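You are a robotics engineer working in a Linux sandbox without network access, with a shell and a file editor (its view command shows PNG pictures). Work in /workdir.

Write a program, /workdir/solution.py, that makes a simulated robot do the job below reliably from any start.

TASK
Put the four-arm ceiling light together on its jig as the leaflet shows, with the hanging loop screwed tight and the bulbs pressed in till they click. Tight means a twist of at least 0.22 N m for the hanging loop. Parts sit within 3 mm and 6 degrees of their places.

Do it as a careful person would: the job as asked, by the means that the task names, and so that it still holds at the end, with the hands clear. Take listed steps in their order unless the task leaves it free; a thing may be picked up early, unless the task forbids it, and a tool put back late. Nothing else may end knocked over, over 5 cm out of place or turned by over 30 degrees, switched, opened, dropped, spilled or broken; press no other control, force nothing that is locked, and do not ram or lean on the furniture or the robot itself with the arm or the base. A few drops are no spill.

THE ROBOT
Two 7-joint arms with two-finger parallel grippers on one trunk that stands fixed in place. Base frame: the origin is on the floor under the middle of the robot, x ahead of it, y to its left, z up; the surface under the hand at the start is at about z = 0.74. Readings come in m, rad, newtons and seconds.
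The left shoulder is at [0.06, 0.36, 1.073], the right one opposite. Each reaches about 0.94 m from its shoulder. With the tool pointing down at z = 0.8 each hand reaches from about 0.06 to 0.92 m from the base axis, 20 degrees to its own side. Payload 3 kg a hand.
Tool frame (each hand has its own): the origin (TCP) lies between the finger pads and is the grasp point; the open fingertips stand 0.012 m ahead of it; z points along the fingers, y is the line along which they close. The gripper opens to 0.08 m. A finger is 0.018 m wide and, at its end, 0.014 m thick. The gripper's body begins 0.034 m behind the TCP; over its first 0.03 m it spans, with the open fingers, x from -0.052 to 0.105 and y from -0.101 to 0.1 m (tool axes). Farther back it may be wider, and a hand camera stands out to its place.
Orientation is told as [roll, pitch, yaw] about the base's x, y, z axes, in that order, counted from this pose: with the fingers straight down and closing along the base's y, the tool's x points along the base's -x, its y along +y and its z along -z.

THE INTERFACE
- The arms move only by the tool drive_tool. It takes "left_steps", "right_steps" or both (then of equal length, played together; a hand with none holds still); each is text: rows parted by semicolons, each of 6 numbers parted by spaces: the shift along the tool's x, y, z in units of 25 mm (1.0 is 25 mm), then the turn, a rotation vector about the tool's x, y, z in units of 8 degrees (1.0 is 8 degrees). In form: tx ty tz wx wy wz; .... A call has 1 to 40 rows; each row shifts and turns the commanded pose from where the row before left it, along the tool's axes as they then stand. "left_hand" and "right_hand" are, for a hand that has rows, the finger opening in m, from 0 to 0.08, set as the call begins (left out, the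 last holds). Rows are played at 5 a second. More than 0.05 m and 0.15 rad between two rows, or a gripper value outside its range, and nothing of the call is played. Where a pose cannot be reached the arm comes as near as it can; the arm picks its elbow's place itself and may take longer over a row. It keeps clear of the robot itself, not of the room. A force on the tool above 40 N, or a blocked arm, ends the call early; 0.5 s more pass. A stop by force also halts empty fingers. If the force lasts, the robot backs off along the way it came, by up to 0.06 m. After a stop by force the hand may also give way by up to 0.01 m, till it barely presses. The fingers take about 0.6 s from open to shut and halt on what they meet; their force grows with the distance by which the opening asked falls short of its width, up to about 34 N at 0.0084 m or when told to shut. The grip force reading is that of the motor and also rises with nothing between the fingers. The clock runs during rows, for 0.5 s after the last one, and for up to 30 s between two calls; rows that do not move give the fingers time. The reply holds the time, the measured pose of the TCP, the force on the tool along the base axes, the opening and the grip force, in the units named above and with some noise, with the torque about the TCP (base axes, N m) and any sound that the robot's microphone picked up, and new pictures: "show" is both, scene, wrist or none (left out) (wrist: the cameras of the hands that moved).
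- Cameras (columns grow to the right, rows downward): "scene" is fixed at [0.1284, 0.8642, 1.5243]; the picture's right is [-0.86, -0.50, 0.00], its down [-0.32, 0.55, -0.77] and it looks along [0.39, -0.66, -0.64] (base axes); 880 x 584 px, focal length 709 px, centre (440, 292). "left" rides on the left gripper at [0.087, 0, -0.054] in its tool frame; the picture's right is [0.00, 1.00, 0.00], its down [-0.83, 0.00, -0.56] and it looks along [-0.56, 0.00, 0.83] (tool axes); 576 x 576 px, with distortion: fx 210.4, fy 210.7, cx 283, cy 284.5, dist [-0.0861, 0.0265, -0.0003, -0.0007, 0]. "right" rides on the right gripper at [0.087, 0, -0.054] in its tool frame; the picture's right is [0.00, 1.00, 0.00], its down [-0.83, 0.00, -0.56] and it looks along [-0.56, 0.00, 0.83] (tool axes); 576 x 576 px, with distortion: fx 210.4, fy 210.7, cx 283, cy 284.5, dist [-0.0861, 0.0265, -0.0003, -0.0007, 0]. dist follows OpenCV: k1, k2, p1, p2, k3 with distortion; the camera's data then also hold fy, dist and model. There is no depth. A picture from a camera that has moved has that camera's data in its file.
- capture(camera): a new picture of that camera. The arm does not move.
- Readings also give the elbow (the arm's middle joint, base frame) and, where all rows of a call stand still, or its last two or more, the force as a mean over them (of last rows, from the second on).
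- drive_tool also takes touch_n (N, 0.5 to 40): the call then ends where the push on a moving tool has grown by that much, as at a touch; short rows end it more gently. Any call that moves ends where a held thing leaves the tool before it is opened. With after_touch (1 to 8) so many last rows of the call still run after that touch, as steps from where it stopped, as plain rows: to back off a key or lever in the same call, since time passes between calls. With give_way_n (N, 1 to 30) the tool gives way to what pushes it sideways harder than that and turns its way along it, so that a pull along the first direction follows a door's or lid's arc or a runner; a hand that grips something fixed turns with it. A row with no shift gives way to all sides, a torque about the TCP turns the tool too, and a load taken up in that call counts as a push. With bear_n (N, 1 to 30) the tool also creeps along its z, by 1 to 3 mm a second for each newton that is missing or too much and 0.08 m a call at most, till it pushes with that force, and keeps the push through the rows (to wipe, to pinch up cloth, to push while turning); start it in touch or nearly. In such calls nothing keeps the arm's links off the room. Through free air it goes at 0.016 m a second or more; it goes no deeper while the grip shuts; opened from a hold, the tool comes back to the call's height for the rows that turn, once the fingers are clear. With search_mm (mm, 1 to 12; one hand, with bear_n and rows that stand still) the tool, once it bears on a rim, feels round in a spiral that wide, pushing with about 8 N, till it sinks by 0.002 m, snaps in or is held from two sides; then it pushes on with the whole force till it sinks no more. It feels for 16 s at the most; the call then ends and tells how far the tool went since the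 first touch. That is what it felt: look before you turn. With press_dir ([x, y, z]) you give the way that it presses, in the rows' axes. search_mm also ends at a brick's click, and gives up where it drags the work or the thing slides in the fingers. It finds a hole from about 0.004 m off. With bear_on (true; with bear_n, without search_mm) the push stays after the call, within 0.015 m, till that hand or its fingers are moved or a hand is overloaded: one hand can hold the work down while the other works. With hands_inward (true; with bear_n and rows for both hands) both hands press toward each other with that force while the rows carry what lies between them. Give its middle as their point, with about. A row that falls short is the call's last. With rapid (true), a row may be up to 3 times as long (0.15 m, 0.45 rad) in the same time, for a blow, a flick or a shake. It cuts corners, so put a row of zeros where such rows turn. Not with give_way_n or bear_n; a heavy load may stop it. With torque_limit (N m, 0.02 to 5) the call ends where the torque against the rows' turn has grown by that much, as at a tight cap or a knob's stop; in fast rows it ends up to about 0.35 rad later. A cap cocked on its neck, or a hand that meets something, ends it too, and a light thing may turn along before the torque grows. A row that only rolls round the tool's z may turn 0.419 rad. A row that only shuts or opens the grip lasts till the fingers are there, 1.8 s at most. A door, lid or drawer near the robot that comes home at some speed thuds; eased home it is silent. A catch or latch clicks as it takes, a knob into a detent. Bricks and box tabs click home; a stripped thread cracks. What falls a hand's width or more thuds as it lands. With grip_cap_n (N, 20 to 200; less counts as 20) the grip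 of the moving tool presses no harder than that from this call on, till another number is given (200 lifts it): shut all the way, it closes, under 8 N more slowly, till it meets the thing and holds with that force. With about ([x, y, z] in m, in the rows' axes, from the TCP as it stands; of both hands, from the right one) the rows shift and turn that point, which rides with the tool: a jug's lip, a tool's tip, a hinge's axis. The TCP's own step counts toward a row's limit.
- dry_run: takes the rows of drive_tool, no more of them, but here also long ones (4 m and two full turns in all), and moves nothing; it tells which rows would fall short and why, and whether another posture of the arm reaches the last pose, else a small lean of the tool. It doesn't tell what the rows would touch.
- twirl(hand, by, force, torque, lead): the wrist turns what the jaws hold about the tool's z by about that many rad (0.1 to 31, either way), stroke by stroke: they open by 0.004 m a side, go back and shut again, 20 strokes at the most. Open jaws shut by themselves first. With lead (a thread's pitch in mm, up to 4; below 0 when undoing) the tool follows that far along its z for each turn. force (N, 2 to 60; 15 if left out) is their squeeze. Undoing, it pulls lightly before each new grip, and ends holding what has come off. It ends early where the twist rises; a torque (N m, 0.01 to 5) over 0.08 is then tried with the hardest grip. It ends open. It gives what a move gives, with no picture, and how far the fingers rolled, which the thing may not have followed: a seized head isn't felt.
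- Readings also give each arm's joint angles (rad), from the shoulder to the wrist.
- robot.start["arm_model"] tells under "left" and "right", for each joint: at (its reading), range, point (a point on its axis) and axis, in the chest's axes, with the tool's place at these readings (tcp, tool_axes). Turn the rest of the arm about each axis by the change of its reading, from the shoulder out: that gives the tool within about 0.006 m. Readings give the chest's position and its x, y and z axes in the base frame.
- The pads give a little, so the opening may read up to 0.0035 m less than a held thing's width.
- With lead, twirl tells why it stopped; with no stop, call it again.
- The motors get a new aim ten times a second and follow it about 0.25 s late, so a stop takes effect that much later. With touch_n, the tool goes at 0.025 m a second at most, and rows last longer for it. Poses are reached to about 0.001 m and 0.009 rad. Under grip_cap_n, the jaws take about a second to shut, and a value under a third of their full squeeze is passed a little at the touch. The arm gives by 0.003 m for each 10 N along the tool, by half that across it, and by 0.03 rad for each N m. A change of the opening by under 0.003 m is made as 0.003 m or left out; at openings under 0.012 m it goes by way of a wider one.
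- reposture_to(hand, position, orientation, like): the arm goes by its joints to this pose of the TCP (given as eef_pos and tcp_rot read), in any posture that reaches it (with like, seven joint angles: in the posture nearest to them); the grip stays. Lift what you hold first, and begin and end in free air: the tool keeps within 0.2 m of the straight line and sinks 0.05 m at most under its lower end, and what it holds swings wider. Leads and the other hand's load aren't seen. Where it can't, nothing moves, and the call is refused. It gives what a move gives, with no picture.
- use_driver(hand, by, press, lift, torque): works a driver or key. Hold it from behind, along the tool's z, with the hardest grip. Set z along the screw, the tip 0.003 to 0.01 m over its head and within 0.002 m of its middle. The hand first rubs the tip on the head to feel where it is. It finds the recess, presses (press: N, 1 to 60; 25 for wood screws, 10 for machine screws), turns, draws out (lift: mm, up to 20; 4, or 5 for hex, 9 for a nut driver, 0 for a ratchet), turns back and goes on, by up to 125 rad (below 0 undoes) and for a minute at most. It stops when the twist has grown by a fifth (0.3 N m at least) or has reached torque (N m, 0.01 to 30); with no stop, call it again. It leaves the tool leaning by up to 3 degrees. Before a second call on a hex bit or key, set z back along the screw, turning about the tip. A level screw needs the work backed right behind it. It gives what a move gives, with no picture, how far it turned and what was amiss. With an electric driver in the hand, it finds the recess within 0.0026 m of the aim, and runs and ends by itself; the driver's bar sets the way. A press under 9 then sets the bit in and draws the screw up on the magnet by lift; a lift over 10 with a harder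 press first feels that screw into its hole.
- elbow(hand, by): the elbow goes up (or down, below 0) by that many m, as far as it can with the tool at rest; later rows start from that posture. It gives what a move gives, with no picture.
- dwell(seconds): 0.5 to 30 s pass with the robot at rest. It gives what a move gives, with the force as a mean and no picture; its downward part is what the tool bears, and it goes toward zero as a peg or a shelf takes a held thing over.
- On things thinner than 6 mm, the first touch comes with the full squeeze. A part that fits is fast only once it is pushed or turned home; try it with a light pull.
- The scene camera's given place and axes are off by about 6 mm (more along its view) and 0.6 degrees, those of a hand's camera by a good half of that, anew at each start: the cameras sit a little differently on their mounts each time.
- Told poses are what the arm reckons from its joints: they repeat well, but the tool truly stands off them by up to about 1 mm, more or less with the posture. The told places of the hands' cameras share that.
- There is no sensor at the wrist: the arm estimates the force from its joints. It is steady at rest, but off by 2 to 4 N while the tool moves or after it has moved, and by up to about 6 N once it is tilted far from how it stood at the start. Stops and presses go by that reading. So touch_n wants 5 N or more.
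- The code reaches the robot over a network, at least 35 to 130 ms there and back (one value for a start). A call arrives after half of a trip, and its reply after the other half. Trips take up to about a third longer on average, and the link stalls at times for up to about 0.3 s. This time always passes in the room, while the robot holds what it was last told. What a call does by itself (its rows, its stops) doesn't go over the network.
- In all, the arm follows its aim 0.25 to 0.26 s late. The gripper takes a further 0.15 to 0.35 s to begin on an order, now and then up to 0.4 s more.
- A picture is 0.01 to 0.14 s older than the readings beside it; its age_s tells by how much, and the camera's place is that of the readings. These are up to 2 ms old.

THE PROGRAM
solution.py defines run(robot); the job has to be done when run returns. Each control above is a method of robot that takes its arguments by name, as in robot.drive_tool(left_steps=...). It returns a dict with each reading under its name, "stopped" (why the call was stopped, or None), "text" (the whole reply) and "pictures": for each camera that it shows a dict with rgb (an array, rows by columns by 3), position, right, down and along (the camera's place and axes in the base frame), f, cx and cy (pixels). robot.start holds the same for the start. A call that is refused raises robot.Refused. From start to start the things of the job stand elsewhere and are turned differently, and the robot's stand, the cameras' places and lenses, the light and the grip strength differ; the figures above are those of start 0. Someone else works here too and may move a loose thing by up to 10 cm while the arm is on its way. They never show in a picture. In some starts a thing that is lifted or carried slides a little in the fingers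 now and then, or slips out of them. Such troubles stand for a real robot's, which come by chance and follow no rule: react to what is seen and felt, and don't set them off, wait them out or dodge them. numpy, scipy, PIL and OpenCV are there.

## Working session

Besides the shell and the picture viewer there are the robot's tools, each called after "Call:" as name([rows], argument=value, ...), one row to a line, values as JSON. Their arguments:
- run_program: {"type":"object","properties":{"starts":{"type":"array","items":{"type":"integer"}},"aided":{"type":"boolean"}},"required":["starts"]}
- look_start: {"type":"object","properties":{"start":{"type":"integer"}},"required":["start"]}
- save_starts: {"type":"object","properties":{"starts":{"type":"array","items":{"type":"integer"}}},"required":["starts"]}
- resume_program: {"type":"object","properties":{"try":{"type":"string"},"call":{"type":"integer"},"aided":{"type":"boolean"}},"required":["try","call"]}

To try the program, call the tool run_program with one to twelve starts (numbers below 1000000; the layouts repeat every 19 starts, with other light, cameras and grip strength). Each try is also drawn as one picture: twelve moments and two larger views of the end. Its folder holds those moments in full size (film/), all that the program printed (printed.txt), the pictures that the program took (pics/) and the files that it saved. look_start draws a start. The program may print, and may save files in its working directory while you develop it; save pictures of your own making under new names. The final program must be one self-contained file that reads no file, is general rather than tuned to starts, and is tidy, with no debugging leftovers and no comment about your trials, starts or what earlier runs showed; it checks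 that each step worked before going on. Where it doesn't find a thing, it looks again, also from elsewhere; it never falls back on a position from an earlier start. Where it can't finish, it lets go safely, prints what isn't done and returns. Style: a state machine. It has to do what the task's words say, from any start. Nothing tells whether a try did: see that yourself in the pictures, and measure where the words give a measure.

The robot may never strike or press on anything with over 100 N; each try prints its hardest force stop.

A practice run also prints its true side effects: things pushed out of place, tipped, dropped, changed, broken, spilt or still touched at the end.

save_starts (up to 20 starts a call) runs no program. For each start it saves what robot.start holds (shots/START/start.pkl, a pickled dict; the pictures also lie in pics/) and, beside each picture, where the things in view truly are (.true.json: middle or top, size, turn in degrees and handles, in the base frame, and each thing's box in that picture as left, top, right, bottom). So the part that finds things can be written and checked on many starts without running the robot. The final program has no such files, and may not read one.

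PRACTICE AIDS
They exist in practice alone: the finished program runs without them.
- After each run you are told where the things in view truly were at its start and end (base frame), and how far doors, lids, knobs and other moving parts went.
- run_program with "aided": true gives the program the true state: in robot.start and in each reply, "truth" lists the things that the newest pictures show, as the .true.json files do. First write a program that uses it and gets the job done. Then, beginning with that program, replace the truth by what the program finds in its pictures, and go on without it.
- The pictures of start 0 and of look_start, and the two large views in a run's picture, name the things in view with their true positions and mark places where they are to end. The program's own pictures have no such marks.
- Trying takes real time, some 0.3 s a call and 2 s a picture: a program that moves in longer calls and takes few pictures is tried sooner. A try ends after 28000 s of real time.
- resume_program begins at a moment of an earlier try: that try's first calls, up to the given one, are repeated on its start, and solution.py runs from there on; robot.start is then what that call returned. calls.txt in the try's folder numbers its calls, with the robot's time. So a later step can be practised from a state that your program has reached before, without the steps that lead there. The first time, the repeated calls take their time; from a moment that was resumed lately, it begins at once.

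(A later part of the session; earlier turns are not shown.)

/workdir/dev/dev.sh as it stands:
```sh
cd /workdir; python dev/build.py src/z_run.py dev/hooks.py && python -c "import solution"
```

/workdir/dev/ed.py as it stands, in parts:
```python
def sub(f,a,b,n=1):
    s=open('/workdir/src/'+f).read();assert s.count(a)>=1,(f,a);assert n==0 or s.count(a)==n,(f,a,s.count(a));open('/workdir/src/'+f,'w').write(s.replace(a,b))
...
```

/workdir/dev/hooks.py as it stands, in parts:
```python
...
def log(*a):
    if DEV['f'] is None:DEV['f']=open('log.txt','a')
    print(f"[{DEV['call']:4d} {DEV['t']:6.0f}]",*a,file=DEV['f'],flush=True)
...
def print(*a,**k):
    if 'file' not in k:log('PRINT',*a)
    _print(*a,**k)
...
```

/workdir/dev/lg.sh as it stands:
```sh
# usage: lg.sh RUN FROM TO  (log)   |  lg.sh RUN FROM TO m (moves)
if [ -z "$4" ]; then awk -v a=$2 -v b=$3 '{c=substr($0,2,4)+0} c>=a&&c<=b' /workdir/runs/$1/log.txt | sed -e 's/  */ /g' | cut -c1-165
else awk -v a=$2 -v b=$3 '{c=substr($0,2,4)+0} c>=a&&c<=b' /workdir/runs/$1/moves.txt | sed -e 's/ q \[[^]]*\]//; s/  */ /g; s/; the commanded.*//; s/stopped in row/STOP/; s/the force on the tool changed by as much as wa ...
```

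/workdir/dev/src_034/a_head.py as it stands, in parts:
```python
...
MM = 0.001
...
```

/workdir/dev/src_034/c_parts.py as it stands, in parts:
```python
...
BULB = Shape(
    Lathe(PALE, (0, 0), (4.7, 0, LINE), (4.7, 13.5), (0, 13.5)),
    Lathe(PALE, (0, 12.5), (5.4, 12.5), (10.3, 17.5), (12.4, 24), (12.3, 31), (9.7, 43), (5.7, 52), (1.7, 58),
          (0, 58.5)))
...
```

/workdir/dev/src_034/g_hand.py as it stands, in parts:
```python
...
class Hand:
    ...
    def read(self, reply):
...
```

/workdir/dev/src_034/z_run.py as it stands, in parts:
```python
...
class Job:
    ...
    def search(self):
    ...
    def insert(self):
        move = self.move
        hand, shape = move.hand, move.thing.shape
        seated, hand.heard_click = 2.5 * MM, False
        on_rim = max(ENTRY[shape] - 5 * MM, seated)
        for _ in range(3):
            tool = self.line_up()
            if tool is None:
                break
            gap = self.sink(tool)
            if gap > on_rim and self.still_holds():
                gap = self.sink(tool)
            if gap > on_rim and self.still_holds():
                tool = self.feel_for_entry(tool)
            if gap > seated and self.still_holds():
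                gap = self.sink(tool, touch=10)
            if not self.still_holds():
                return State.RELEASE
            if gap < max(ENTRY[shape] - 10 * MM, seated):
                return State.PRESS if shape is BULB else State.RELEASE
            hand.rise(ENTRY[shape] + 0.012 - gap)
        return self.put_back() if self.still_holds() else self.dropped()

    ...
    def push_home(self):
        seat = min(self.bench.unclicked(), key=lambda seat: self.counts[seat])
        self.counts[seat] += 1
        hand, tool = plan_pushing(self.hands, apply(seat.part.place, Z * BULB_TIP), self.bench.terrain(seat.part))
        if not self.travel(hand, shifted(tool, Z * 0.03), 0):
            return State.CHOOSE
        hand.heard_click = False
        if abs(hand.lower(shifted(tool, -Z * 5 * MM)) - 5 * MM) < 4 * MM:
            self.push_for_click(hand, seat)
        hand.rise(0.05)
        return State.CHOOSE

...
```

```bash
cd /workdir; grep -c "snap" runs/034_start61/moves.txt; grep snap runs/034_start61/moves.txt | sed -e 's/ q \[[^]]*\]//' | cut -c1-330; sh dev/lg.sh 034_start60 478 520; sh dev/lg.sh 034_start60 488 508 m | cut -c1-180
```

```text
4
[ 449 1420.0] drive l 3 {} -> [572.3 217.6 866.4] [   1.4  -59.7 -121.1] F [-4.7  3.8 17.9] T [0.24, 0.12, -0.5] w 22.6 ['heard: snap']
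[ 490 1512.2] drive l 7 {'touch_n': 10} -> [730.4 213.5 872. ] [  0.2 -65.6 -60.1] F [-2.1  2.5 -0.8] T [0.32, 0.05, -0.43] w 22.6 ['heard: snap', "stopped in row 6 (left hand): the force on the tool changed by as much as was asked; the commanded pose now lies on the row's line, as far along as the tool got"]
[ 514 1586.4] drive r 3 {} -> [571.3  44.9 867.5] [  0.2 -48.2 120.8] F [-2.2 -1.6 12.8] T [0.12, -0.04, 0.06] w 22.6 ['heard: snap']
[ 550 1669.3] drive r 3 {} -> [730.1  46.1 867.3] [  0.2 -58.9  59.7] F [-4.6 -2.3 17.2] T [0.33, -0.12, 0.07] w 23.0 ['heard: snap']
[ 480 1389] settle [-0.3 0.3 -0.1] [ 0.1 0. -0.2]
[ 480 1389] support BULB [ 806.1 -434. 752.9] 0.58 ERR [1.1 0.5 0.9] tilt 93.1/94
[ 480 1389] support BULB [ 728.9 -404.6 753.1] None ERR [-78.2 29.7 1.2] tilt 93.2/94
[ 480 1389] GRASP
[ 482 1394] lower gap -0.5 xy [0.8 0.2] F [0.1 2.1 1.1] 
[ 483 1396] grip w 23.1
[ 484 1397] CARRY
[ 486 1410] INSERT
[ 487 1411] settle [0.8 0.8 0.4] [0.1 0.2 0. ]
[ 487 1411] hold True sup 0.36 moved [-3.2 0.4 1. ] [-0. -0.5 0. ] ERR [0.2 1.7 1.6] tilt 0.6/3
[ 487 1411] seat sup 0.56 moved [-1.3 0.2 0.1] [ 0. 0. -0.5] [ 730.3 -200.1 839.6]
[ 489 1414] lower gap -1.0 xy [ 0. -0.8] F [ 0.4 0.8 -0.2] 
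[ 490 1415] settle [ 0. -0.9 -0.9] [ 0.1 -0.2 -0. ]
[ 490 1415] hold True sup 0.40 moved [ 0.4 0.2 -0.3] [ 0.2 1.4 -0. ] ERR [0.3 2.4 1. ] tilt 1.3/3
[ 490 1415] seat sup 0.53 moved [-1. 0.3 0.1] [ 0. 0. -0.3] [ 730.6 -200. 839.6]
[ 491 1417] lower gap 0.4 xy [ 0.4 -0.1] F [ 0.2 1.4 -0.4] 
[ 492 1419] lower gap 6.6 xy [-0.2 0.1] F [1.6 2.9 2.4] stop
[ 493 1421] lower gap 6.5 xy [-0.3 -0.2] F [1.6 2.7 3.7] stop
[ 495 1423] settle [-0.7 0.5 -0.4] [-0.1 -0.1 -0.1]
[ 495 1423] hold True sup 0.37 moved [-0.1 -0.2 -0.2] [0.2 0. 0. ] ERR [-0.1 1.4 0.9] tilt 0.3/2
[ 495 1423] seat sup 0.56 moved [-1.2 0.2 0.2] [ 0. 0. -0.4] [ 730.4 -200.1 839.7]
[ 496 1424] lower gap -0.3 xy [ 0.7 -0.3] F [1.5 1.3 1. ] 
[ 497 1426] settle [ 0.8 -0.4 -0.2] [-0.1 -0.2 0.1]
[ 497 1426] hold True sup 0.37 moved [0.2 0.1 0.2] [ 0. 0.1 -0. ] ERR [0.2 1.8 0.7] tilt 0.3/2
[ 497 1426] seat sup 0.55 moved [-1.1 0.3 0.1] [ 0. 0. -0.2] [ 730.5 -199.9 839.6]
[ 498 1427] lower gap -0.1 xy [ 0.1 -0.1] F [1.1 1.2 1.9] 
[ 499 1429] lower gap 6.6 xy [ 0. -0.3] F [0.9 1.7 0.1] stop
[ 500 1431] lower gap 6.6 xy [-0.1 -0.3] F [0.3 1.4 1.2] stop
[ 502 1433] settle [-0.1 0.3 -1.4] [-0.2 0.4 0.1]
[ 502 1433] hold True sup 0.37 moved [-0.6 0.1 -0.2] [ 0.1 -0.8 0. ] ERR [0.2 2.3 1.3] tilt 0.5/2
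[ 502 1433] seat sup 0.54 moved [-1.1 0.5 0.2] [ 0. 0. -0.3] [ 730.4 -199.8 839.7]
[ 503 1435] lower gap 0.4 xy [-0.6 -0.1] F [0.4 1.1 0. ] 
[ 504 1436] settle [-0.6 -0.1 0.5] [-0. -0.1 -0. ]
[ 504 1436] hold True sup 0.36 moved [ 0.5 -0.1 0.3] [ 0.1 0.4 -0. ] ERR [0. 2.2 1.1] tilt 0.4/2
[ 504 1436] seat sup 0.56 moved [-1.5 0.3 0. ] [ 0. 0. -0.3] [ 730.1 -200. 839.5]
[ 505 1438] lower gap 0.3 xy [ 0.1 -0.7] F [0.5 2.2 1.5] 
[ 506 1440] lower gap 6.6 xy [ 0.8 -0.6] F [-1.1 2.2 2.5] stop
[ 507 1442] lower gap 6.6 xy [ 0.8 -0.5] F [-0.6 1.3 2.3] stop
[ 508 1442] CARRY
[ 510 1456] SET_DOWN
[ 511 1456] settle [ 0.5 -0.7 -1.1] [-0.1 0. -0.1]
[ 513 1461] lower gap 1.2 xy [ 0.1 -0.1] F [-1.3 1. 2.9] stop
[ 516 1465] settle [-0.3 -0.3 -0.1] [-0.1 0. -0.1]
[ 516 1465] support BULB [ 808. -431.8 752.6] 0.58 ERR [1. 0.7 0.6] tilt 93.0/94
[ 516 1465] CHOOSE
[ 516 1465] MOVE right BULB [ 663.8 -343. 753.5] cost 3.0 along 29 aside 0 skew 0 pitch 35 open 39 yaw -23 -> SEAT [569. -37.6 839.5] cpu 2.0
[ 516 1465] APPROACH
[ 518 1476] settle [0.6 0.9 0.1] [-0.1 0.2 -0.1]
[ 518 1476] support BULB [ 662.9 -342.4 753.6] 0.61 ERR [-1.1 2.1 1.6] tilt 93.7/94
[ 518 1476] support BULB [ 728.9 -404. 753. ] 0.56 ERR [-80.2 28.4 1.1] tilt 95.6/94
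[ 518 1476] GRASP
[ 520 1482] lower gap -0.1 xy [0.1 0.3] F [-0.5 0.7 1.5] 
[ 488 1412.0] r 1 {} -> [ 727.7 -206. 896.3] [ -0.3 -57.7 60.1] F [ 0.4 0.7 -0.1] T [-0.05, 0.18, -0.23] w 22.8 
[ 489 1414.2] r 8 {'touch_n': 7} -> [ 727.7 -206.2 882. ] [ -0.2 -57.7 60. ] F [ 0.4 0.8 -0.2] T [-0.03, 0.03, -0.29] w 22.8 
[ 490 1415.2] r 2 {'show': 'wrist'} -> [ 727.7 -206.3 882.1] [ -0.2 -57.7 60.1] F [ 0.4 0.8 -0.1] T [-0.04, 0.04, -0.31] w 22.8 
[ 491 1416.8] r 4 {'touch_n': 7} -> [ 728.4 -205.7 880.5] [ 0.2 -58.8 59.7] F [ 0.2 1.4 -0.4] T [0.04, 0.08, -0.35] w 22.8 
[ 492 1418.8] r 9 {'touch_n': 7} -> [ 727.8 -205.5 868.2] [ 0.2 -58.8 59.7] F [1.6 2.9 2.4] T [-0.16, 0.18, -0.23] w 22.8 ["STOP 7 (right hand): touch
[ 493 1420.8] r 7 {'touch_n': 10} -> [ 727.7 -205.8 868.1] [ 0. -59. 59.9] F [1.6 2.7 3.7] T [-0.13, 0.19, -0.25] w 22.8 ["STOP 6 (right hand): touch
[ 494 1421.8] r 2 {} -> [ 727.3 -204.9 887.9] [ -0.1 -59. 60. ] F [ 1.5 2.5 -1.4] T [0.07, 0.2, -0.38] w 22.8 
[ 495 1422.7] r 2 {'show': 'wrist'} -> [ 727.3 -205.1 887.6] [ -0.1 -59. 59.9] F [ 1.4 2.4 -1.2] T [0.06, 0.21, -0.35] w 22.8 
[ 496 1424.5] r 5 {'touch_n': 7} -> [ 728.5 -205.8 882.6] [ 0. -59. 59.9] F [1.5 1.3 1. ] T [-0.05, 0.21, -0.27] w 22.8 
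[ 497 1425.5] r 2 {'show': 'wrist'} -> [ 728.6 -205.9 882.7] [ 0. -59. 59.9] F [1.4 1.2 1. ] T [-0.05, 0.19, -0.26] w 22.8 
[ 498 1427.1] r 4 {'touch_n': 7} -> [ 728. -205.7 879.9] [ 0. -59. 59.9] F [1.1 1.2 1.9] T [-0.09, 0.23, -0.34] w 22.8 
[ 499 1429.3] r 9 {'touch_n': 7} -> [ 727.9 -205.9 868.1] [ 1. -59.3 59.1] F [0.9 1.7 0.1] T [0.05, -0.07, -0.33] w 22.8 ["STOP 8 (right hand): touch
[ 500 1431.2] r 7 {'touch_n': 10} -> [ 727.8 -205.9 868.1] [ 0.5 -59.5 59.5] F [0.3 1.4 1.2] T [0.02, -0.09, -0.4] w 22.8 ["STOP 6 (right hand): touch
[ 501 1432.2] r 2 {} -> [ 727.7 -205.2 886.6] [ 1. -58.8 59.1] F [-1. 1. -2.] T [0.11, -0.07, -0.35] w 22.8 
[ 502 1433.1] r 2 {'show': 'wrist'} -> [ 727.8 -205.3 886.7] [ 0.9 -58.8 59.2] F [-0.6 1.4 -0.9] T [0.0, -0.02, -0.34] w 22.8 
[ 503 1435.0] r 5 {'touch_n': 7} -> [ 727.4 -205.5 883. ] [ 0.3 -58.4 59.7] F [0.4 1.1 0. ] T [-0.04, 0.09, -0.23] w 22.8 
[ 504 1436.0] r 2 {'show': 'wrist'} -> [ 727.4 -205.5 883.1] [ 0.3 -58.4 59.7] F [0.5 1.1 0. ] T [-0.05, 0.09, -0.25] w 22.8 
[ 505 1437.6] r 4 {'touch_n': 7} -> [ 727.6 -206.4 880.3] [ 0.9 -58.8 59.2] F [0.5 2.2 1.5] T [-0.2, 0.15, -0.38] w 22.8 
[ 506 1439.6] r 9 {'touch_n': 7} -> [ 728.3 -206.3 868.1] [ 0.8 -58.8 59.2] F [-1.1 2.2 2.5] T [-0.17, 0.18, -0.4] w 22.8 ["STOP 7 (right hand): touch
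[ 507 1441.5] r 7 {'touch_n': 10} -> [ 728.3 -206.2 868.1] [ 0.8 -58.8 59.2] F [-0.6 1.3 2.3] T [-0.09, 0.1, -0.37] w 22.8 ["STOP 6 (right hand): touch
[ 508 1442.4] r 2 {} -> [ 728. -206.5 887. ] [ 0.9 -58.7 59.1] F [ 0.9 1.3 -1.2] T [0.15, 0.0, -0.34] w 22.8 
```

```bash
cd /workdir; cat > dev/gaps.py <<'EOF'
import sys,glob,re,collections
G=collections.defaultdict(list)
for pre in sys.argv[1:]:
  for f in sorted(glob.glob(f'/workdir/runs/{pre}*/log.txt')):
    shape=None;st=None;seq=[]
    for l in open(f):
        m=re.search(r'MOVE \w+ (\w+)',l)
        if m:shape=m[1]
        m=re.match(r'\[ *(\d+) +\d+\] ([A-Z_]+)$',l.strip())
        if m:
            if st=='INSERT':G[shape].append((seq,m[2],f.split('/')[-2],m[1]))
            st=m[2];seq=[]
        m=re.search(r'lower gap (\S+).*\] (stop)?',l)
        if m and (m[2] or float(m[1])<0.9 and False):seq.append(round(float(m[1])-4,1))
for s,v in G.items():
    one=sorted(q[0][0] for q in v if len(q[0])==1)
    print(s,len(v),'single',len(one),one[:3],one[len(one)//2] if one else '',one[-4:],'none',sum(not q[0] for q in v))
    for q in v:
        if len(q[0])>1:print('    ',q)
EOF
python dev/gaps.py 030 032 034
```

```text
ARM 104 single 94 [-0.5, 0.1, 0.2] 0.7 [1.3, 1.3, 1.6, 1.8] none 8
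     ([22.3, -0.3], 'RELEASE', '034_start60', '161')
     ([22.0, 0.8], 'RELEASE', '034_start67', '117')
COLUMN 26 single 25 [-0.3, -0.3, -0.1] 0.4 [0.9, 0.9, 2.2, 22.7] none 1
LOOP 25 single 24 [-0.5, -0.2, -0.1] 0.6 [1.4, 1.5, 1.6, 1.7] none 0
     ([4.5, 4.5, 1.4], 'RELEASE', '034_start66', '217')
DISH 96 single 62 [-0.9, -0.8, -0.7] 0.1 [0.6, 0.8, 0.8, 0.9] none 33
     ([4.2, 4.1], 'RELEASE', '034_start58', '315')
TUBE 97 single 79 [-1.3, -1.0, -0.9] 0.7 [1.6, 1.6, 1.7, 1.9] none 11
     ([23.1, 0.3], 'RELEASE', '030_start38', '330')
     ([42.4, 40.4], 'RELEASE', '032_start56', '371')
     ([43.1, 43.1], 'RELEASE', '032_start59', '407')
     ([41.7, 41.7], 'RELEASE', '034_start60', '434')
     ([43.9, 43.7, 1.4], 'RELEASE', '034_start61', '408')
     ([41.9, 0.9], 'RELEASE', '034_start67', '412')
     ([41.8, 0.7], 'RELEASE', '034_start67', '446')
BULB 96 single 82 [-0.5, -0.4, 0.0] 1.7 [2.4, 2.4, 2.4, 2.4] none 1
     ([10.2, 10.2, 1.6], 'PRESS', '030_start48', '525')
     ([2.5, 2.4], 'PRESS', '030_start54', '547')
     ([10.1, 10.1, 0.2], 'PRESS', '032_start48', '511')
     ([2.5, 2.5, 2.1], 'PRESS', '032_start51', '577')
     ([2.6, 2.5, 2.6, 2.6, 2.6, 2.6], 'CARRY', '034_start60', '508')
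     ([9.5, 9.6, 0.6], 'PRESS', '034_start60', '534')
     ([10.2, 10.2, 1.2], 'PRESS', '034_start60', '618')
     ([11.9, 11.9, 2.8, 11.8, 11.8, 2.8, 11.3, 11.3, 1.1], 'PRESS', '034_start61', '490')
     ([2.7, 2.5, 2.3], 'PRESS', '034_start62', '430')
     ([10.7, 10.7, 1.9], 'PRESS', '034_start65', '543')
     ([2.8, 2.7, 2.9, 1.0], 'PRESS', '034_start66', '466')
     ([6.4, 6.4], 'PRESS', '034_start67', '527')
     ([10.1, 1.7], 'PRESS', '034_start69', '474')
```

```bash
cd /workdir; cat > /tmp/e.py <<'EOF'
exec(open('/workdir/dev/ed.py').read())
sub('z_run.py','''        seated, hand.heard_click = 2.5 * MM, False
''','''        hand.heard_click = False
        seated = 5 * MM if shape is BULB else 2.5 * MM      # a bulb stands higher till it clicks
''')
EOF
python /tmp/e.py; echo "dict(ARM=.15,COLUMN=.4,LOOP=.6,DISH=.15,TUBE=.15,BULB=.15,seed=35)" > dev/faults.txt; sh dev/dev.sh
```

```text
2673 lines
```

Call:
run_program(starts=[72,73,74,75,76,77,78,79,80,81,82,83], aided=true)

```text
start 72: the program ran to its end; ended at 2226 s after 706 calls; force stops 0; side effects: none; picture: runs/035_start72/film.png
truly, at the start (base frame, m): light arm middle [0.663, 0.366, 0.777], turned -23.0 degrees; glass dish middle [0.598, 0.115, 0.747], turned -149.0 degrees; candle tube middle [0.644, -0.003, 0.76], turned -65.0 degrees; light arm middle [0.492, 0.397, 0.777], turned 58.0 degrees; glass dish middle [0.736, -0.143, 0.747], turned -79.0 degrees; candle tube middle [0.49, 0.058, 0.76], turned 32.0 degrees; light arm middle [0.525, 0.574, 0.777], turned -3.0 degrees; glass dish middle [0.798, 0.099, 0.747], turned -176.0 degrees; candle tube middle [0.852, -0.177, 0.76], turned 108.0 degrees; light arm middle [0.79, 0.339, 0.777], turned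 -61.0 degrees; glass dish middle [0.542, -0.067, 0.747], turned -177.0 degrees; candle tube middle [0.566, -0.242, 0.76], turned -178.0 degrees; brass column middle [0.767, 0.545, 0.783], turned 89.0 degrees; candle bulb middle [0.772, 0.007, 0.752], turned -163.0 degrees; candle bulb middle [0.874, -0.361, 0.752], turned 113.0 degrees; candle bulb middle [0.496, -0.163, 0.752], turned -135.0 degrees
truly, at the end (base frame, m): light arm middle [0.65, 0.18, 0.812], turned 135.0 degrees; glass dish middle [0.781, 0.048, 0.811], turned 166.0 degrees; candle tube middle [0.781, 0.211, 0.829], turned -167.0 degrees; light arm middle [0.75, 0.08, 0.812], turned -46.0 degrees; glass dish middle [0.619, 0.211, 0.811], turned -152.0 degrees; candle tube middle [0.781, 0.049, 0.829], turned -177.0 degrees; light arm middle [0.75, 0.18, 0.812], turned 45.0 degrees; glass dish middle [0.781, 0.211, 0.811], turned -176.0 degrees; candle tube middle [0.617, 0.05, 0.829], turned 152.0 degrees; light arm middle [0.649, 0.081, 0.812], turned -136.0 degrees; glass dish middle [0.618, 0.05, 0.811], turned 168.0 degrees; candle tube middle [0.618, 0.212, 0.829], turned -14.0 degrees; brass column middle [0.7, 0.13, 0.841], turned -37.0 degrees; candle bulb middle [0.619, 0.211, 0.868], turned 17.0 degrees; candle bulb middle [0.781, 0.211, 0.868], turned 105.0 degrees; candle bulb middle [0.617, 0.05, 0.868], turned -74.0 degrees
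The arm slipped out of the fingers.
The arm slipped out of the fingers.
The column slipped out of the fingers.
The candle tube slipped out of the fingers.
The bulb is not seen on its seat.
The light is put together.

start 73: the program ran to its end; ended at 2128 s after 706 calls; force stops 0; side effects: none; picture: runs/035_start73/film.png
truly, at the start (base frame, m): light arm middle [0.63, 0.423, 0.777], turned -11.0 degrees; glass dish middle [0.595, -0.261, 0.747], turned -116.0 degrees; candle tube middle [0.558, -0.118, 0.76], turned -156.0 degrees; light arm middle [0.526, 0.346, 0.777], turned -7.0 degrees; glass dish middle [0.589, -0.369, 0.747], turned -58.0 degrees; candle tube middle [0.577, 0.048, 0.76], turned -82.0 degrees; light arm middle [0.805, 0.332, 0.777], turned -175.0 degrees; glass dish middle [0.74, -0.082, 0.747], turned -53.0 degrees; candle tube middle [0.933, -0.314, 0.76], turned -167.0 degrees; light arm middle [0.756, 0.195, 0.777], turned 107.0 degrees; glass dish middle [0.802, -0.2, 0.747], turned -85.0 degrees; candle tube middle [0.481, -0.334, 0.76], turned -144.0 degrees; brass column middle [0.353, 0.186, 0.783], turned -82.0 degrees; candle bulb middle [0.694, -0.394, 0.752], turned -99.0 degrees; candle bulb middle [0.638, -0.146, 0.752], turned -69.0 degrees; candle bulb middle [0.548, -0.059, 0.752], turned -101.0 degrees
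truly, at the end (base frame, m): light arm middle [0.7, 0.029, 0.812], turned -46.0 degrees; glass dish middle [0.732, 0.161, 0.811], turned 98.0 degrees; candle tube middle [0.731, 0.16, 0.829], turned -96.0 degrees; light arm middle [0.599, 0.031, 0.812], turned -136.0 degrees; glass dish middle [0.731, -0.002, 0.811], turned -39.0 degrees; candle tube middle [0.568, 0.0, 0.829], turned 67.0 degrees; light arm middle [0.601, 0.131, 0.812], turned 134.0 degrees; glass dish middle [0.567, 0.0, 0.811], turned 37.0 degrees; candle tube middle [0.731, -0.002, 0.829], turned -77.0 degrees; light arm middle [0.7, 0.13, 0.812], turned 45.0 degrees; glass dish middle [0.57, 0.163, 0.811], turned 170.0 degrees; candle tube middle [0.57, 0.162, 0.829], turned 35.0 degrees; brass column middle [0.65, 0.08, 0.841], turned 53.0 degrees; candle bulb middle [0.731, 0.161, 0.868], turned 133.0 degrees; candle bulb middle [0.57, 0.162, 0.868], turned 45.0 degrees; candle bulb middle [0.568, 0.001, 0.868], turned -75.0 degrees
The arm slipped out of the fingers.
The arm slipped out of the fingers.
The column slipped out of the fingers.
The column slipped out of the fingers.
The dish slipped out of the fingers.
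The dish slipped out of the fingers.
The bulb slipped out of the fingers.
The light is put together.

start 74: the program ran to its end; ended at 1320 s after 391 calls; force stops 0; side effects: none; picture: runs/035_start74/film.png
truly, at the start (base frame, m): light arm middle [0.877, 0.443, 0.777], turned 174.0 degrees; glass dish middle [0.552, 0.037, 0.747], turned 57.0 degrees; candle tube middle [0.498, 0.306, 0.76], turned -173.0 degrees; light arm middle [0.636, 0.266, 0.777], turned -68.0 degrees; glass dish middle [0.938, -0.278, 0.747], turned -35.0 degrees; candle tube middle [0.474, -0.001, 0.76], turned 121.0 degrees; light arm middle [0.75, 0.408, 0.777], turned 121.0 degrees; glass dish middle [0.663, -0.122, 0.747], turned 109.0 degrees; candle tube middle [0.69, 0.023, 0.76], turned -106.0 degrees; light arm middle [0.574, 0.501, 0.777], turned -169.0 degrees; glass dish middle [0.569, -0.355, 0.747], turned -170.0 degrees; candle tube middle [0.671, -0.044, 0.76], turned 66.0 degrees; brass column middle [0.861, 0.539, 0.783], turned -142.0 degrees; candle bulb middle [0.468, -0.161, 0.752], turned -9.0 degrees; candle bulb middle [0.666, -0.316, 0.752], turned 8.0 degrees; candle bulb middle [0.858, -0.194, 0.752], turned -55.0 degrees
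truly, at the end (base frame, m): light arm middle [0.65, 0.08, 0.812], turned -135.0 degrees; glass dish middle [0.619, 0.049, 0.811], turned 102.0 degrees; candle tube middle [0.498, 0.306, 0.76], turned -173.0 degrees; light arm middle [0.75, 0.08, 0.812], turned -45.0 degrees; glass dish middle [0.782, 0.048, 0.811], turned 40.0 degrees; candle tube middle [0.474, -0.001, 0.76], turned 121.0 degrees; light arm middle [0.75, 0.18, 0.812], turned 45.0 degrees; glass dish middle [0.774, 0.138, 0.747], turned -145.0 degrees; candle tube middle [0.69, 0.023, 0.76], turned -106.0 degrees; light arm middle [0.65, 0.181, 0.812], turned 135.0 degrees; glass dish middle [0.62, 0.213, 0.811], turned -77.0 degrees; candle tube middle [0.671, -0.044, 0.76], turned 66.0 degrees; brass column middle [0.7, 0.13, 0.841], turned 112.0 degrees; candle bulb middle [0.468, -0.161, 0.752], turned -9.0 degrees; candle bulb middle [0.666, -0.316, 0.752], turned 8.0 degrees; candle bulb middle [0.858, -0.194, 0.752], turned -55.0 degrees
The hanging loop slipped out of the fingers.
The dish slipped out of the fingers.
Not done: 1 x dish not fitted; 4 x candle tube not fitted; 4 x bulb not fitted.

start 75: the program ran to its end; ended at 1957 s after 621 calls; force stops 0; side effects: none; picture: runs/035_start75/film.png
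truly, at the start (base frame, m): light arm middle [0.452, 0.146, 0.777], turned 102.0 degrees; glass dish middle [0.706, -0.122, 0.747], turned -158.0 degrees; candle tube middle [0.649, -0.353, 0.76], turned -115.0 degrees; light arm middle [0.578, 0.076, 0.777], turned -82.0 degrees; glass dish middle [0.935, -0.25, 0.747], turned -120.0 degrees; candle tube middle [0.489, 0.016, 0.76], turned 23.0 degrees; light arm middle [0.734, 0.168, 0.777], turned 4.0 degrees; glass dish middle [0.516, -0.062, 0.747], turned -137.0 degrees; candle tube middle [0.626, -0.119, 0.76], turned 101.0 degrees; light arm middle [0.584, 0.239, 0.777], turned 51.0 degrees; glass dish middle [0.44, -0.23, 0.747], turned -134.0 degrees; candle tube middle [0.622, -0.285, 0.76], turned -45.0 degrees; brass column middle [0.853, 0.402, 0.783], turned -48.0 degrees; candle bulb middle [0.726, -0.415, 0.752], turned 99.0 degrees; candle bulb middle [0.803, -0.18, 0.752], turned 35.0 degrees; candle bulb middle [0.754, -0.278, 0.752], turned 1.0 degrees
truly, at the end (base frame, m): light arm middle [0.75, -0.02, 0.812], turned -46.0 degrees; glass dish middle [0.62, -0.051, 0.811], turned -158.0 degrees; candle tube middle [0.619, -0.05, 0.829], turned -71.0 degrees; light arm middle [0.75, 0.08, 0.812], turned 44.0 degrees; glass dish middle [0.783, 0.11, 0.811], turned 89.0 degrees; candle tube middle [0.78, -0.052, 0.829], turned 175.0 degrees; light arm middle [0.65, -0.02, 0.812], turned -135.0 degrees; glass dish middle [0.78, -0.051, 0.811], turned 1.0 degrees; candle tube middle [0.782, 0.11, 0.829], turned 86.0 degrees; light arm middle [0.65, 0.081, 0.812], turned 134.0 degrees; glass dish middle [0.62, 0.113, 0.811], turned -68.0 degrees; candle tube middle [0.62, 0.112, 0.829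], turned -1.0 degrees; brass column middle [0.7, 0.03, 0.841], turned -124.0 degrees; candle bulb middle [0.782, 0.11, 0.868], turned 104.0 degrees; candle bulb middle [0.78, -0.051, 0.868], turned -135.0 degrees; candle bulb middle [0.619, -0.051, 0.868], turned -92.0 degrees
The hanging loop slipped out of the fingers.
The hanging loop slipped out of the fingers.
The hanging loop slipped out of the fingers.
The bulb slipped out of the fingers.
The light is put together.

start 76: the program ran to its end; ended at 805 s after 207 calls; force stops 0; side effects: none; picture: runs/035_start76/film.png
truly, at the start (base frame, m): light arm middle [0.47, 0.331, 0.777], turned -15.0 degrees; glass dish middle [0.458, -0.032, 0.747], turned 61.0 degrees; candle tube middle [0.472, 0.18, 0.76], turned -149.0 degrees; light arm middle [0.613, 0.561, 0.777], turned -141.0 degrees; glass dish middle [0.56, -0.207, 0.747], turned -89.0 degrees; candle tube middle [0.575, -0.275, 0.76], turned -53.0 degrees; light arm middle [0.789, 0.341, 0.777], turned -109.0 degrees; glass dish middle [0.615, -0.041, 0.747], turned 99.0 degrees; candle tube middle [0.565, 0.112, 0.76], turned 23.0 degrees; light arm middle [0.586, 0.22, 0.777], turned 39.0 degrees; glass dish middle [0.773, -0.092, 0.747], turned -81.0 degrees; candle tube middle [0.553, -0.374, 0.76], turned 140.0 degrees; brass column middle [0.695, 0.381, 0.783], turned 11.0 degrees; candle bulb middle [0.731, -0.01, 0.752], turned 118.0 degrees; candle bulb middle [0.718, -0.186, 0.752], turned 100.0 degrees; candle bulb middle [0.883, -0.139, 0.752], turned -10.0 degrees
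truly, at the end (base frame, m): light arm middle [0.65, 0.18, 0.812], turned 135.0 degrees; glass dish middle [0.458, -0.032, 0.747], turned 61.0 degrees; candle tube middle [0.472, 0.18, 0.76], turned -149.0 degrees; light arm middle [0.75, 0.18, 0.812], turned 45.0 degrees; glass dish middle [0.56, -0.207, 0.747], turned -89.0 degrees; candle tube middle [0.575, -0.275, 0.76], turned -53.0 degrees; light arm middle [0.65, 0.08, 0.812], turned -135.0 degrees; glass dish middle [0.615, -0.041, 0.747], turned 99.0 degrees; candle tube middle [0.565, 0.112, 0.76], turned 23.0 degrees; light arm middle [0.659, 0.122, 0.758], turned 122.0 degrees; glass dish middle [0.773, -0.092, 0.747], turned -81.0 degrees; candle tube middle [0.553, -0.374, 0.76], turned 140.0 degrees; brass column middle [0.695, 0.381, 0.783], turned 11.0 degrees; candle bulb middle [0.38, 0.079, 0.752], turned -105.0 degrees; candle bulb middle [0.718, -0.186, 0.752], turned 100.0 degrees; candle bulb middle [0.883, -0.139, 0.752], turned -10.0 degrees
The bulb slipped out of the fingers.
The arm slipped out of the fingers.
Not done: 1 x arm not fitted; 1 x column not fitted; 1 x hanging loop not fitted; 4 x dish not fitted; 4 x candle tube not fitted; 4 x bulb not fitted; the hanging loop is not tight.

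start 77: the program ran to its end; ended at 2331 s after 715 calls; force stops 0; side effects: none; picture: runs/035_start77/film.png
truly, at the start (base frame, m): light arm middle [0.659, 0.405, 0.777], turned -70.0 degrees; glass dish middle [0.874, -0.3, 0.747], turned 152.0 degrees; candle tube middle [0.525, -0.041, 0.76], turned -148.0 degrees; light arm middle [0.493, 0.126, 0.777], turned 60.0 degrees; glass dish middle [0.61, 0.012, 0.747], turned -150.0 degrees; candle tube middle [0.634, -0.076, 0.76], turned 45.0 degrees; light arm middle [0.808, 0.076, 0.777], turned 87.0 degrees; glass dish middle [0.694, -0.074, 0.747], turned -88.0 degrees; candle tube middle [0.821, -0.46, 0.76], turned 125.0 degrees; light arm middle [0.63, 0.135, 0.777], turned 137.0 degrees; glass dish middle [0.48, -0.314, 0.747], turned -100.0 degrees; candle tube middle [0.525, -0.158, 0.76], turned -66.0 degrees; brass column middle [0.892, 0.288, 0.783], turned 174.0 degrees; candle bulb middle [0.567, -0.421, 0.752], turned -165.0 degrees; candle bulb middle [0.665, -0.179, 0.752], turned 72.0 degrees; candle bulb middle [0.57, -0.233, 0.752], turned -58.0 degrees
truly, at the end (base frame, m): light arm middle [0.751, 0.08, 0.812], turned 44.0 degrees; glass dish middle [0.781, -0.052, 0.811], turned 107.0 degrees; candle tube middle [0.78, -0.052, 0.829], turned -119.0 degrees; light arm middle [0.65, 0.081, 0.812], turned 135.0 degrees; glass dish middle [0.62, 0.113, 0.811], turned -75.0 degrees; candle tube middle [0.782, 0.11, 0.829], turned -166.0 degrees; light arm middle [0.649, -0.02, 0.812], turned -135.0 degrees; glass dish middle [0.782, 0.11, 0.811], turned 76.0 degrees; candle tube middle [0.62, 0.112, 0.829], turned -132.0 degrees; light arm middle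 [0.75, -0.02, 0.812], turned -46.0 degrees; glass dish middle [0.619, -0.051, 0.811], turned -175.0 degrees; candle tube middle [0.618, -0.052, 0.829], turned 175.0 degrees; brass column middle [0.7, 0.03, 0.841], turned 81.0 degrees; candle bulb middle [0.618, -0.051, 0.868], turned -76.0 degrees; candle bulb middle [0.62, 0.112, 0.868], turned 180.0 degrees; candle bulb middle [0.78, -0.052, 0.868], turned -120.0 degrees
The candle tube slipped out of the fingers.
The dish slipped out of the fingers.
The dish slipped out of the fingers.
The candle tube slipped out of the fingers.
The bulb slipped out of the fingers.
The light is put together.

start 78: the program ran to its end; ended at 2408 s after 774 calls; force stops 0; side effects: none; picture: runs/035_start78/film.png
truly, at the start (base frame, m): light arm middle [0.647, 0.257, 0.777], turned -155.0 degrees; glass dish middle [0.797, 0.106, 0.747], turned 92.0 degrees; candle tube middle [0.671, -0.303, 0.76], turned 104.0 degrees; light arm middle [0.452, 0.267, 0.777], turned 32.0 degrees; glass dish middle [0.482, -0.11, 0.747], turned -171.0 degrees; candle tube middle [0.687, 0.025, 0.76], turned -44.0 degrees; light arm middle [0.542, 0.585, 0.777], turned -24.0 degrees; glass dish middle [0.604, -0.316, 0.747], turned 80.0 degrees; candle tube middle [0.755, -0.339, 0.76], turned -111.0 degrees; light arm middle [0.588, 0.348, 0.777], turned 0.0 degrees; glass dish middle [0.849, -0.394, 0.747], turned 48.0 degrees; candle tube middle [0.651, -0.246, 0.76], turned -179.0 degrees; brass column middle [0.747, 0.559, 0.783], turned -154.0 degrees; candle bulb middle [0.563, 0.117, 0.752], turned -134.0 degrees; candle bulb middle [0.913, -0.164, 0.752], turned 177.0 degrees; candle bulb middle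 [0.762, -0.187, 0.753], turned 60.0 degrees
truly, at the end (base frame, m): light arm middle [0.65, 0.081, 0.812], turned -135.0 degrees; glass dish middle [0.619, 0.049, 0.811], turned 31.0 degrees; candle tube middle [0.782, 0.211, 0.829], turned -105.0 degrees; light arm middle [0.651, 0.181, 0.812], turned 133.0 degrees; glass dish middle [0.782, 0.21, 0.811], turned 174.0 degrees; candle tube middle [0.781, 0.049, 0.829], turned 120.0 degrees; light arm middle [0.75, 0.08, 0.812], turned -45.0 degrees; glass dish middle [0.781, 0.049, 0.811], turned 4.0 degrees; candle tube middle [0.619, 0.05, 0.829], turned -21.0 degrees; light arm middle [0.75, 0.18, 0.812], turned 45.0 degrees; glass dish middle [0.621, 0.213, 0.811], turned -179.0 degrees; candle tube middle [0.621, 0.214, 0.829], turned -90.0 degrees; brass column middle [0.7, 0.13, 0.841], turned 155.0 degrees; candle bulb middle [0.781, 0.048, 0.868], turned 11.0 degrees; candle bulb middle [0.782, 0.211, 0.868], turned 89.0 degrees; candle bulb middle [0.621, 0.213, 0.868], turned 177.0 degrees
The arm slipped out of the fingers.
The arm slipped out of the fingers.
The hanging loop slipped out of the fingers.
The hanging loop slipped out of the fingers.
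The bulb slipped out of the fingers.
The bulb slipped out of the fingers.
The light is put together.

start 79: the program ran to its end; ended at 1983 s after 653 calls; force stops 0; side effects: none; picture: runs/035_start79/film.png
truly, at the start (base frame, m): light arm middle [0.499, -0.058, 0.777], turned 139.0 degrees; glass dish middle [0.562, -0.365, 0.747], turned -36.0 degrees; candle tube middle [0.715, -0.133, 0.76], turned -35.0 degrees; light arm middle [0.555, 0.067, 0.777], turned -141.0 degrees; glass dish middle [0.524, -0.477, 0.747], turned 60.0 degrees; candle tube middle [0.693, -0.211, 0.76], turned 98.0 degrees; light arm middle [0.69, 0.037, 0.777], turned 177.0 degrees; glass dish middle [0.895, -0.506, 0.747], turned -167.0 degrees; candle tube middle [0.579, -0.152, 0.76], turned 140.0 degrees; light arm middle [0.589, 0.252, 0.777], turned -56.0 degrees; glass dish middle [0.622, -0.239, 0.747], turned -93.0 degrees; candle tube middle [0.652, -0.594, 0.76], turned 167.0 degrees; brass column middle [0.874, 0.329, 0.783], turned 153.0 degrees; candle bulb middle [0.603, -0.479, 0.752], turned -33.0 degrees; candle bulb middle [0.806, -0.434, 0.752], turned -78.0 degrees; candle bulb middle [0.663, -0.344, 0.752], turned 51.0 degrees
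truly, at the end (base frame, m): light arm middle [0.701, -0.07, 0.812], turned 44.0 degrees; glass dish middle [0.731, -0.202, 0.811], turned -20.0 degrees; candle tube middle [0.732, -0.04, 0.829], turned -35.0 degrees; light arm middle [0.6, -0.169, 0.812], turned -135.0 degrees; glass dish middle [0.569, -0.037, 0.811], turned 166.0 degrees; candle tube middle [0.569, -0.038, 0.829], turned 162.0 degrees; light arm middle [0.7, -0.17, 0.812], turned -45.0 degrees; glass dish middle [0.733, -0.039, 0.811], turned 177.0 degrees; candle tube middle [0.731, -0.202, 0.829], turned 5.0 degrees; light arm middle [0.6, -0.069, 0.812], turned 135.0 degrees; glass dish middle [0.57, -0.2, 0.811], turned -138.0 degrees; candle tube middle [0.569, -0.201, 0.829], turned -174.0 degrees; brass column middle [0.65, -0.12, 0.841], turned 95.0 degrees; candle bulb middle [0.731, -0.201, 0.868], turned -136.0 degrees; candle bulb middle [0.569, -0.038, 0.868], turned 180.0 degrees; candle bulb middle [0.569, -0.201, 0.868], turned -75.0 degrees
The candle tube slipped out of the fingers.
The arm slipped out of the fingers.
The column slipped out of the fingers.
The hanging loop slipped out of the fingers.
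The candle tube slipped out of the fingers.
The light is put together.

start 80: the program ran to its end; ended at 2143 s after 685 calls; force stops 0; side effects: none; picture: runs/035_start80/film.png
truly, at the start (base frame, m): light arm middle [0.45, 0.268, 0.777], turned 76.0 degrees; glass dish middle [0.65, 0.012, 0.747], turned 80.0 degrees; candle tube middle [0.548, -0.079, 0.76], turned 21.0 degrees; light arm middle [0.828, 0.451, 0.777], turned -157.0 degrees; glass dish middle [0.571, -0.189, 0.747], turned -97.0 degrees; candle tube middle [0.867, -0.207, 0.76], turned -95.0 degrees; light arm middle [0.597, 0.395, 0.777], turned -172.0 degrees; glass dish middle [0.482, 0.086, 0.747], turned 58.0 degrees; candle tube middle [0.718, -0.024, 0.76], turned 168.0 degrees; light arm middle [0.589, 0.514, 0.777], turned 105.0 degrees; glass dish middle [0.675, -0.092, 0.747], turned 74.0 degrees; candle tube middle [0.817, -0.378, 0.76], turned 77.0 degrees; brass column middle [0.402, 0.486, 0.783], turned 96.0 degrees; candle bulb middle [0.485, -0.08, 0.752], turned 158.0 degrees; candle bulb middle [0.478, -0.213, 0.752], turned -81.0 degrees; candle bulb middle [0.427, -0.138, 0.752], turned 67.0 degrees
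truly, at the end (base frame, m): light arm middle [0.601, 0.181, 0.812], turned 134.0 degrees; glass dish middle [0.732, 0.049, 0.811], turned 126.0 degrees; candle tube middle [0.571, 0.212, 0.829], turned -100.0 degrees; light arm middle [0.6, 0.08, 0.812], turned -135.0 degrees; glass dish middle [0.57, 0.049, 0.811], turned -157.0 degrees; candle tube middle [0.569, 0.049, 0.829], turned -20.0 degrees; light arm middle [0.7, 0.08, 0.812], turned -45.0 degrees; glass dish middle [0.571, 0.212, 0.811], turned 177.0 degrees; candle tube middle [0.732, 0.049, 0.829], turned 168.0 degrees; light arm middle [0.701, 0.18, 0.812], turned 44.0 degrees; glass dish middle [0.733, 0.21, 0.811], turned 68.0 degrees; candle tube middle [0.733, 0.21, 0.829], turned 104.0 degrees; brass column middle [0.65, 0.13, 0.841], turned 20.0 degrees; candle bulb middle [0.57, 0.213, 0.868], turned 45.0 degrees; candle bulb middle [0.733, 0.21, 0.868], turned 101.0 degrees; candle bulb middle [0.569, 0.049, 0.868], turned -76.0 degrees
The hanging loop slipped out of the fingers.
The hanging loop slipped out of the fingers.
The dish slipped out of the fingers.
The dish slipped out of the fingers.
The candle tube slipped out of the fingers.
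The light is put together.

start 81: the program ran to its end; ended at 2095 s after 658 calls; force stops 0; side effects: none; picture: runs/035_start81/film.png
truly, at the start (base frame, m): light arm middle [0.428, 0.058, 0.777], turned 73.0 degrees; glass dish middle [0.536, -0.15, 0.747], turned -113.0 degrees; candle tube middle [0.474, -0.237, 0.76], turned -47.0 degrees; light arm middle [0.642, 0.022, 0.777], turned -113.0 degrees; glass dish middle [0.591, -0.461, 0.747], turned -49.0 degrees; candle tube middle [0.528, 0.059, 0.76], turned 52.0 degrees; light arm middle [0.693, 0.336, 0.777], turned -95.0 degrees; glass dish middle [0.86, -0.437, 0.747], turned 14.0 degrees; candle tube middle [0.681, -0.24, 0.76], turned -46.0 degrees; light arm middle [0.686, 0.151, 0.777], turned -59.0 degrees; glass dish middle [0.456, -0.431, 0.747], turned -39.0 degrees; candle tube middle [0.585, -0.258, 0.76], turned -116.0 degrees; brass column middle [0.873, 0.252, 0.783], turned 38.0 degrees; candle bulb middle [0.829, -0.525, 0.752], turned -109.0 degrees; candle bulb middle [0.787, -0.425, 0.752], turned 170.0 degrees; candle bulb middle [0.69, -0.349, 0.752], turned -78.0 degrees
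truly, at the end (base frame, m): light arm middle [0.601, -0.069, 0.812], turned 134.0 degrees; glass dish middle [0.569, -0.201, 0.811], turned 128.0 degrees; candle tube middle [0.57, -0.038, 0.829], turned -2.0 degrees; light arm middle [0.701, -0.07, 0.812], turned 44.0 degrees; glass dish middle [0.57, -0.038, 0.811], turned 41.0 degrees; candle tube middle [0.731, -0.201, 0.829], turned -15.0 degrees; light arm middle [0.6, -0.169, 0.812], turned -135.0 degrees; glass dish middle [0.732, -0.039, 0.811], turned -31.0 degrees; candle tube middle [0.733, -0.04, 0.829], turned -15.0 degrees; light arm middle [0.699, -0.17, 0.812], turned -46.0 degrees; glass dish middle [0.73, -0.202, 0.811], turned -34.0 degrees; candle tube middle [0.569, -0.2, 0.829], turned -116.0 degrees; brass column middle [0.65, -0.12, 0.841], turned 37.0 degrees; candle bulb middle [0.57, -0.037, 0.868], turned 45.0 degrees; candle bulb middle [0.73, -0.202, 0.868], turned -135.0 degrees; candle bulb middle [0.569, -0.2, 0.868], turned -76.0 degrees
The arm slipped out of the fingers.
The column slipped out of the fingers.
The candle tube slipped out of the fingers.
The light is put together.

start 82: the program ran to its end; ended at 2324 s after 722 calls; force stops 0; side effects: none; picture: runs/035_start82/film.png
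truly, at the start (base frame, m): light arm middle [0.534, 0.514, 0.777], turned -33.0 degrees; glass dish middle [0.587, -0.252, 0.747], turned -112.0 degrees; candle tube middle [0.562, -0.126, 0.76], turned -157.0 degrees; light arm middle [0.46, 0.17, 0.777], turned 79.0 degrees; glass dish middle [0.353, -0.093, 0.747], turned -128.0 degrees; candle tube middle [0.843, -0.136, 0.76], turned 46.0 degrees; light arm middle [0.662, 0.358, 0.777], turned 167.0 degrees; glass dish middle [0.686, -0.067, 0.747], turned 99.0 degrees; candle tube middle [0.706, -0.293, 0.76], turned 115.0 degrees; light arm middle [0.539, 0.622, 0.777], turned -27.0 degrees; glass dish middle [0.925, -0.224, 0.747], turned -165.0 degrees; candle tube middle [0.509, -0.194, 0.76], turned 125.0 degrees; brass column middle [0.748, 0.562, 0.783], turned -47.0 degrees; candle bulb middle [0.652, 0.085, 0.752], turned 24.0 degrees; candle bulb middle [0.616, -0.026, 0.752], turned 3.0 degrees; candle bulb middle [0.386, 0.106, 0.752], turned 105.0 degrees
truly, at the end (base frame, m): light arm middle [0.599, 0.131, 0.812], turned -136.0 degrees; glass dish middle [0.57, 0.262, 0.811], turned 113.0 degrees; candle tube middle [0.731, 0.26, 0.829], turned 153.0 degrees; light arm middle [0.601, 0.23, 0.812], turned 135.0 degrees; glass dish middle [0.568, 0.1, 0.811], turned -143.0 degrees; candle tube middle [0.731, 0.097, 0.829], turned -24.0 degrees; light arm middle [0.7, 0.23, 0.812], turned 45.0 degrees; glass dish middle [0.731, 0.097, 0.811], turned -80.0 degrees; candle tube middle [0.569, 0.262, 0.829], turned -155.0 degrees; light arm middle [0.7, 0.129, 0.812], turned -46.0 degrees; glass dish middle [0.731, 0.261, 0.811], turned -170.0 degrees; candle tube middle [0.568, 0.101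, 0.829], turned 111.0 degrees; brass column middle [0.65, 0.179, 0.841], turned -78.0 degrees; candle bulb middle [0.73, 0.098, 0.868], turned -124.0 degrees; candle bulb middle [0.568, 0.1, 0.868], turned -75.0 degrees; candle bulb middle [0.57, 0.262, 0.868], turned 45.0 degrees
The hanging loop slipped out of the fingers.
The hanging loop slipped out of the fingers.
The dish slipped out of the fingers.
The candle tube slipped out of the fingers.
The bulb slipped out of the fingers.
The bulb slipped out of the fingers.
Not done: 1 x bulb not fitted.

start 83: the program ran to its end; ended at 2451 s after 837 calls; force stops 0; side effects: none; picture: runs/035_start83/film.png
truly, at the start (base frame, m): light arm middle [0.879, 0.335, 0.777], turned -29.0 degrees; glass dish middle [0.601, -0.169, 0.747], turned 112.0 degrees; candle tube middle [0.604, -0.241, 0.76], turned 82.0 degrees; light arm middle [0.664, 0.167, 0.777], turned -30.0 degrees; glass dish middle [0.566, -0.386, 0.747], turned 66.0 degrees; candle tube middle [0.817, -0.349, 0.76], turned 35.0 degrees; light arm middle [0.499, 0.055, 0.777], turned 27.0 degrees; glass dish middle [0.646, 0.057, 0.747], turned 130.0 degrees; candle tube middle [0.726, -0.2, 0.76], turned 8.0 degrees; light arm middle [0.485, 0.242, 0.777], turned 68.0 degrees; glass dish middle [0.4, -0.107, 0.747], turned 125.0 degrees; candle tube middle [0.541, -0.058, 0.76], turned -111.0 degrees; brass column middle [0.702, 0.43, 0.783], turned -99.0 degrees; candle bulb middle [0.38, -0.275, 0.752], turned -62.0 degrees; candle bulb middle [0.901, -0.431, 0.752], turned 13.0 degrees; candle bulb middle [0.641, -0.5, 0.752], turned -2.0 degrees
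truly, at the end (base frame, m): light arm middle [0.6, -0.07, 0.812], turned -135.0 degrees; glass dish middle [0.569, -0.1, 0.811], turned -128.0 degrees; candle tube middle [0.569, -0.1, 0.829], turned 128.0 degrees; light arm middle [0.7, 0.03, 0.812], turned 45.0 degrees; glass dish middle [0.731, 0.061, 0.811], turned -114.0 degrees; candle tube middle [0.732, 0.06, 0.829], turned 55.0 degrees; light arm middle [0.6, 0.03, 0.813], turned 135.0 degrees; glass dish middle [0.73, -0.102, 0.811], turned 167.0 degrees; candle tube middle [0.73, -0.102, 0.829], turned 98.0 degrees; light arm middle [0.7, -0.071, 0.812], turned -46.0 degrees; glass dish middle [0.57, 0.062, 0.811], turned -145.0 degrees; candle tube middle [0.57, 0.061, 0.829], turned -156.0 degrees; brass column middle [0.65, -0.02, 0.841], turned -154.0 degrees; candle bulb middle [0.569, -0.101, 0.868], turned -75.0 degrees; candle bulb middle [0.569, 0.061, 0.868], turned 105.0 degrees; candle bulb middle [0.73, -0.103, 0.868], turned -121.0 degrees
The column slipped out of the fingers.
The column slipped out of the fingers.
The hanging loop slipped out of the fingers.
The hanging loop slipped out of the fingers.
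The candle tube slipped out of the fingers.
The bulb slipped out of the fingers.
The bulb slipped out of the fingers.
The light is put together.
```

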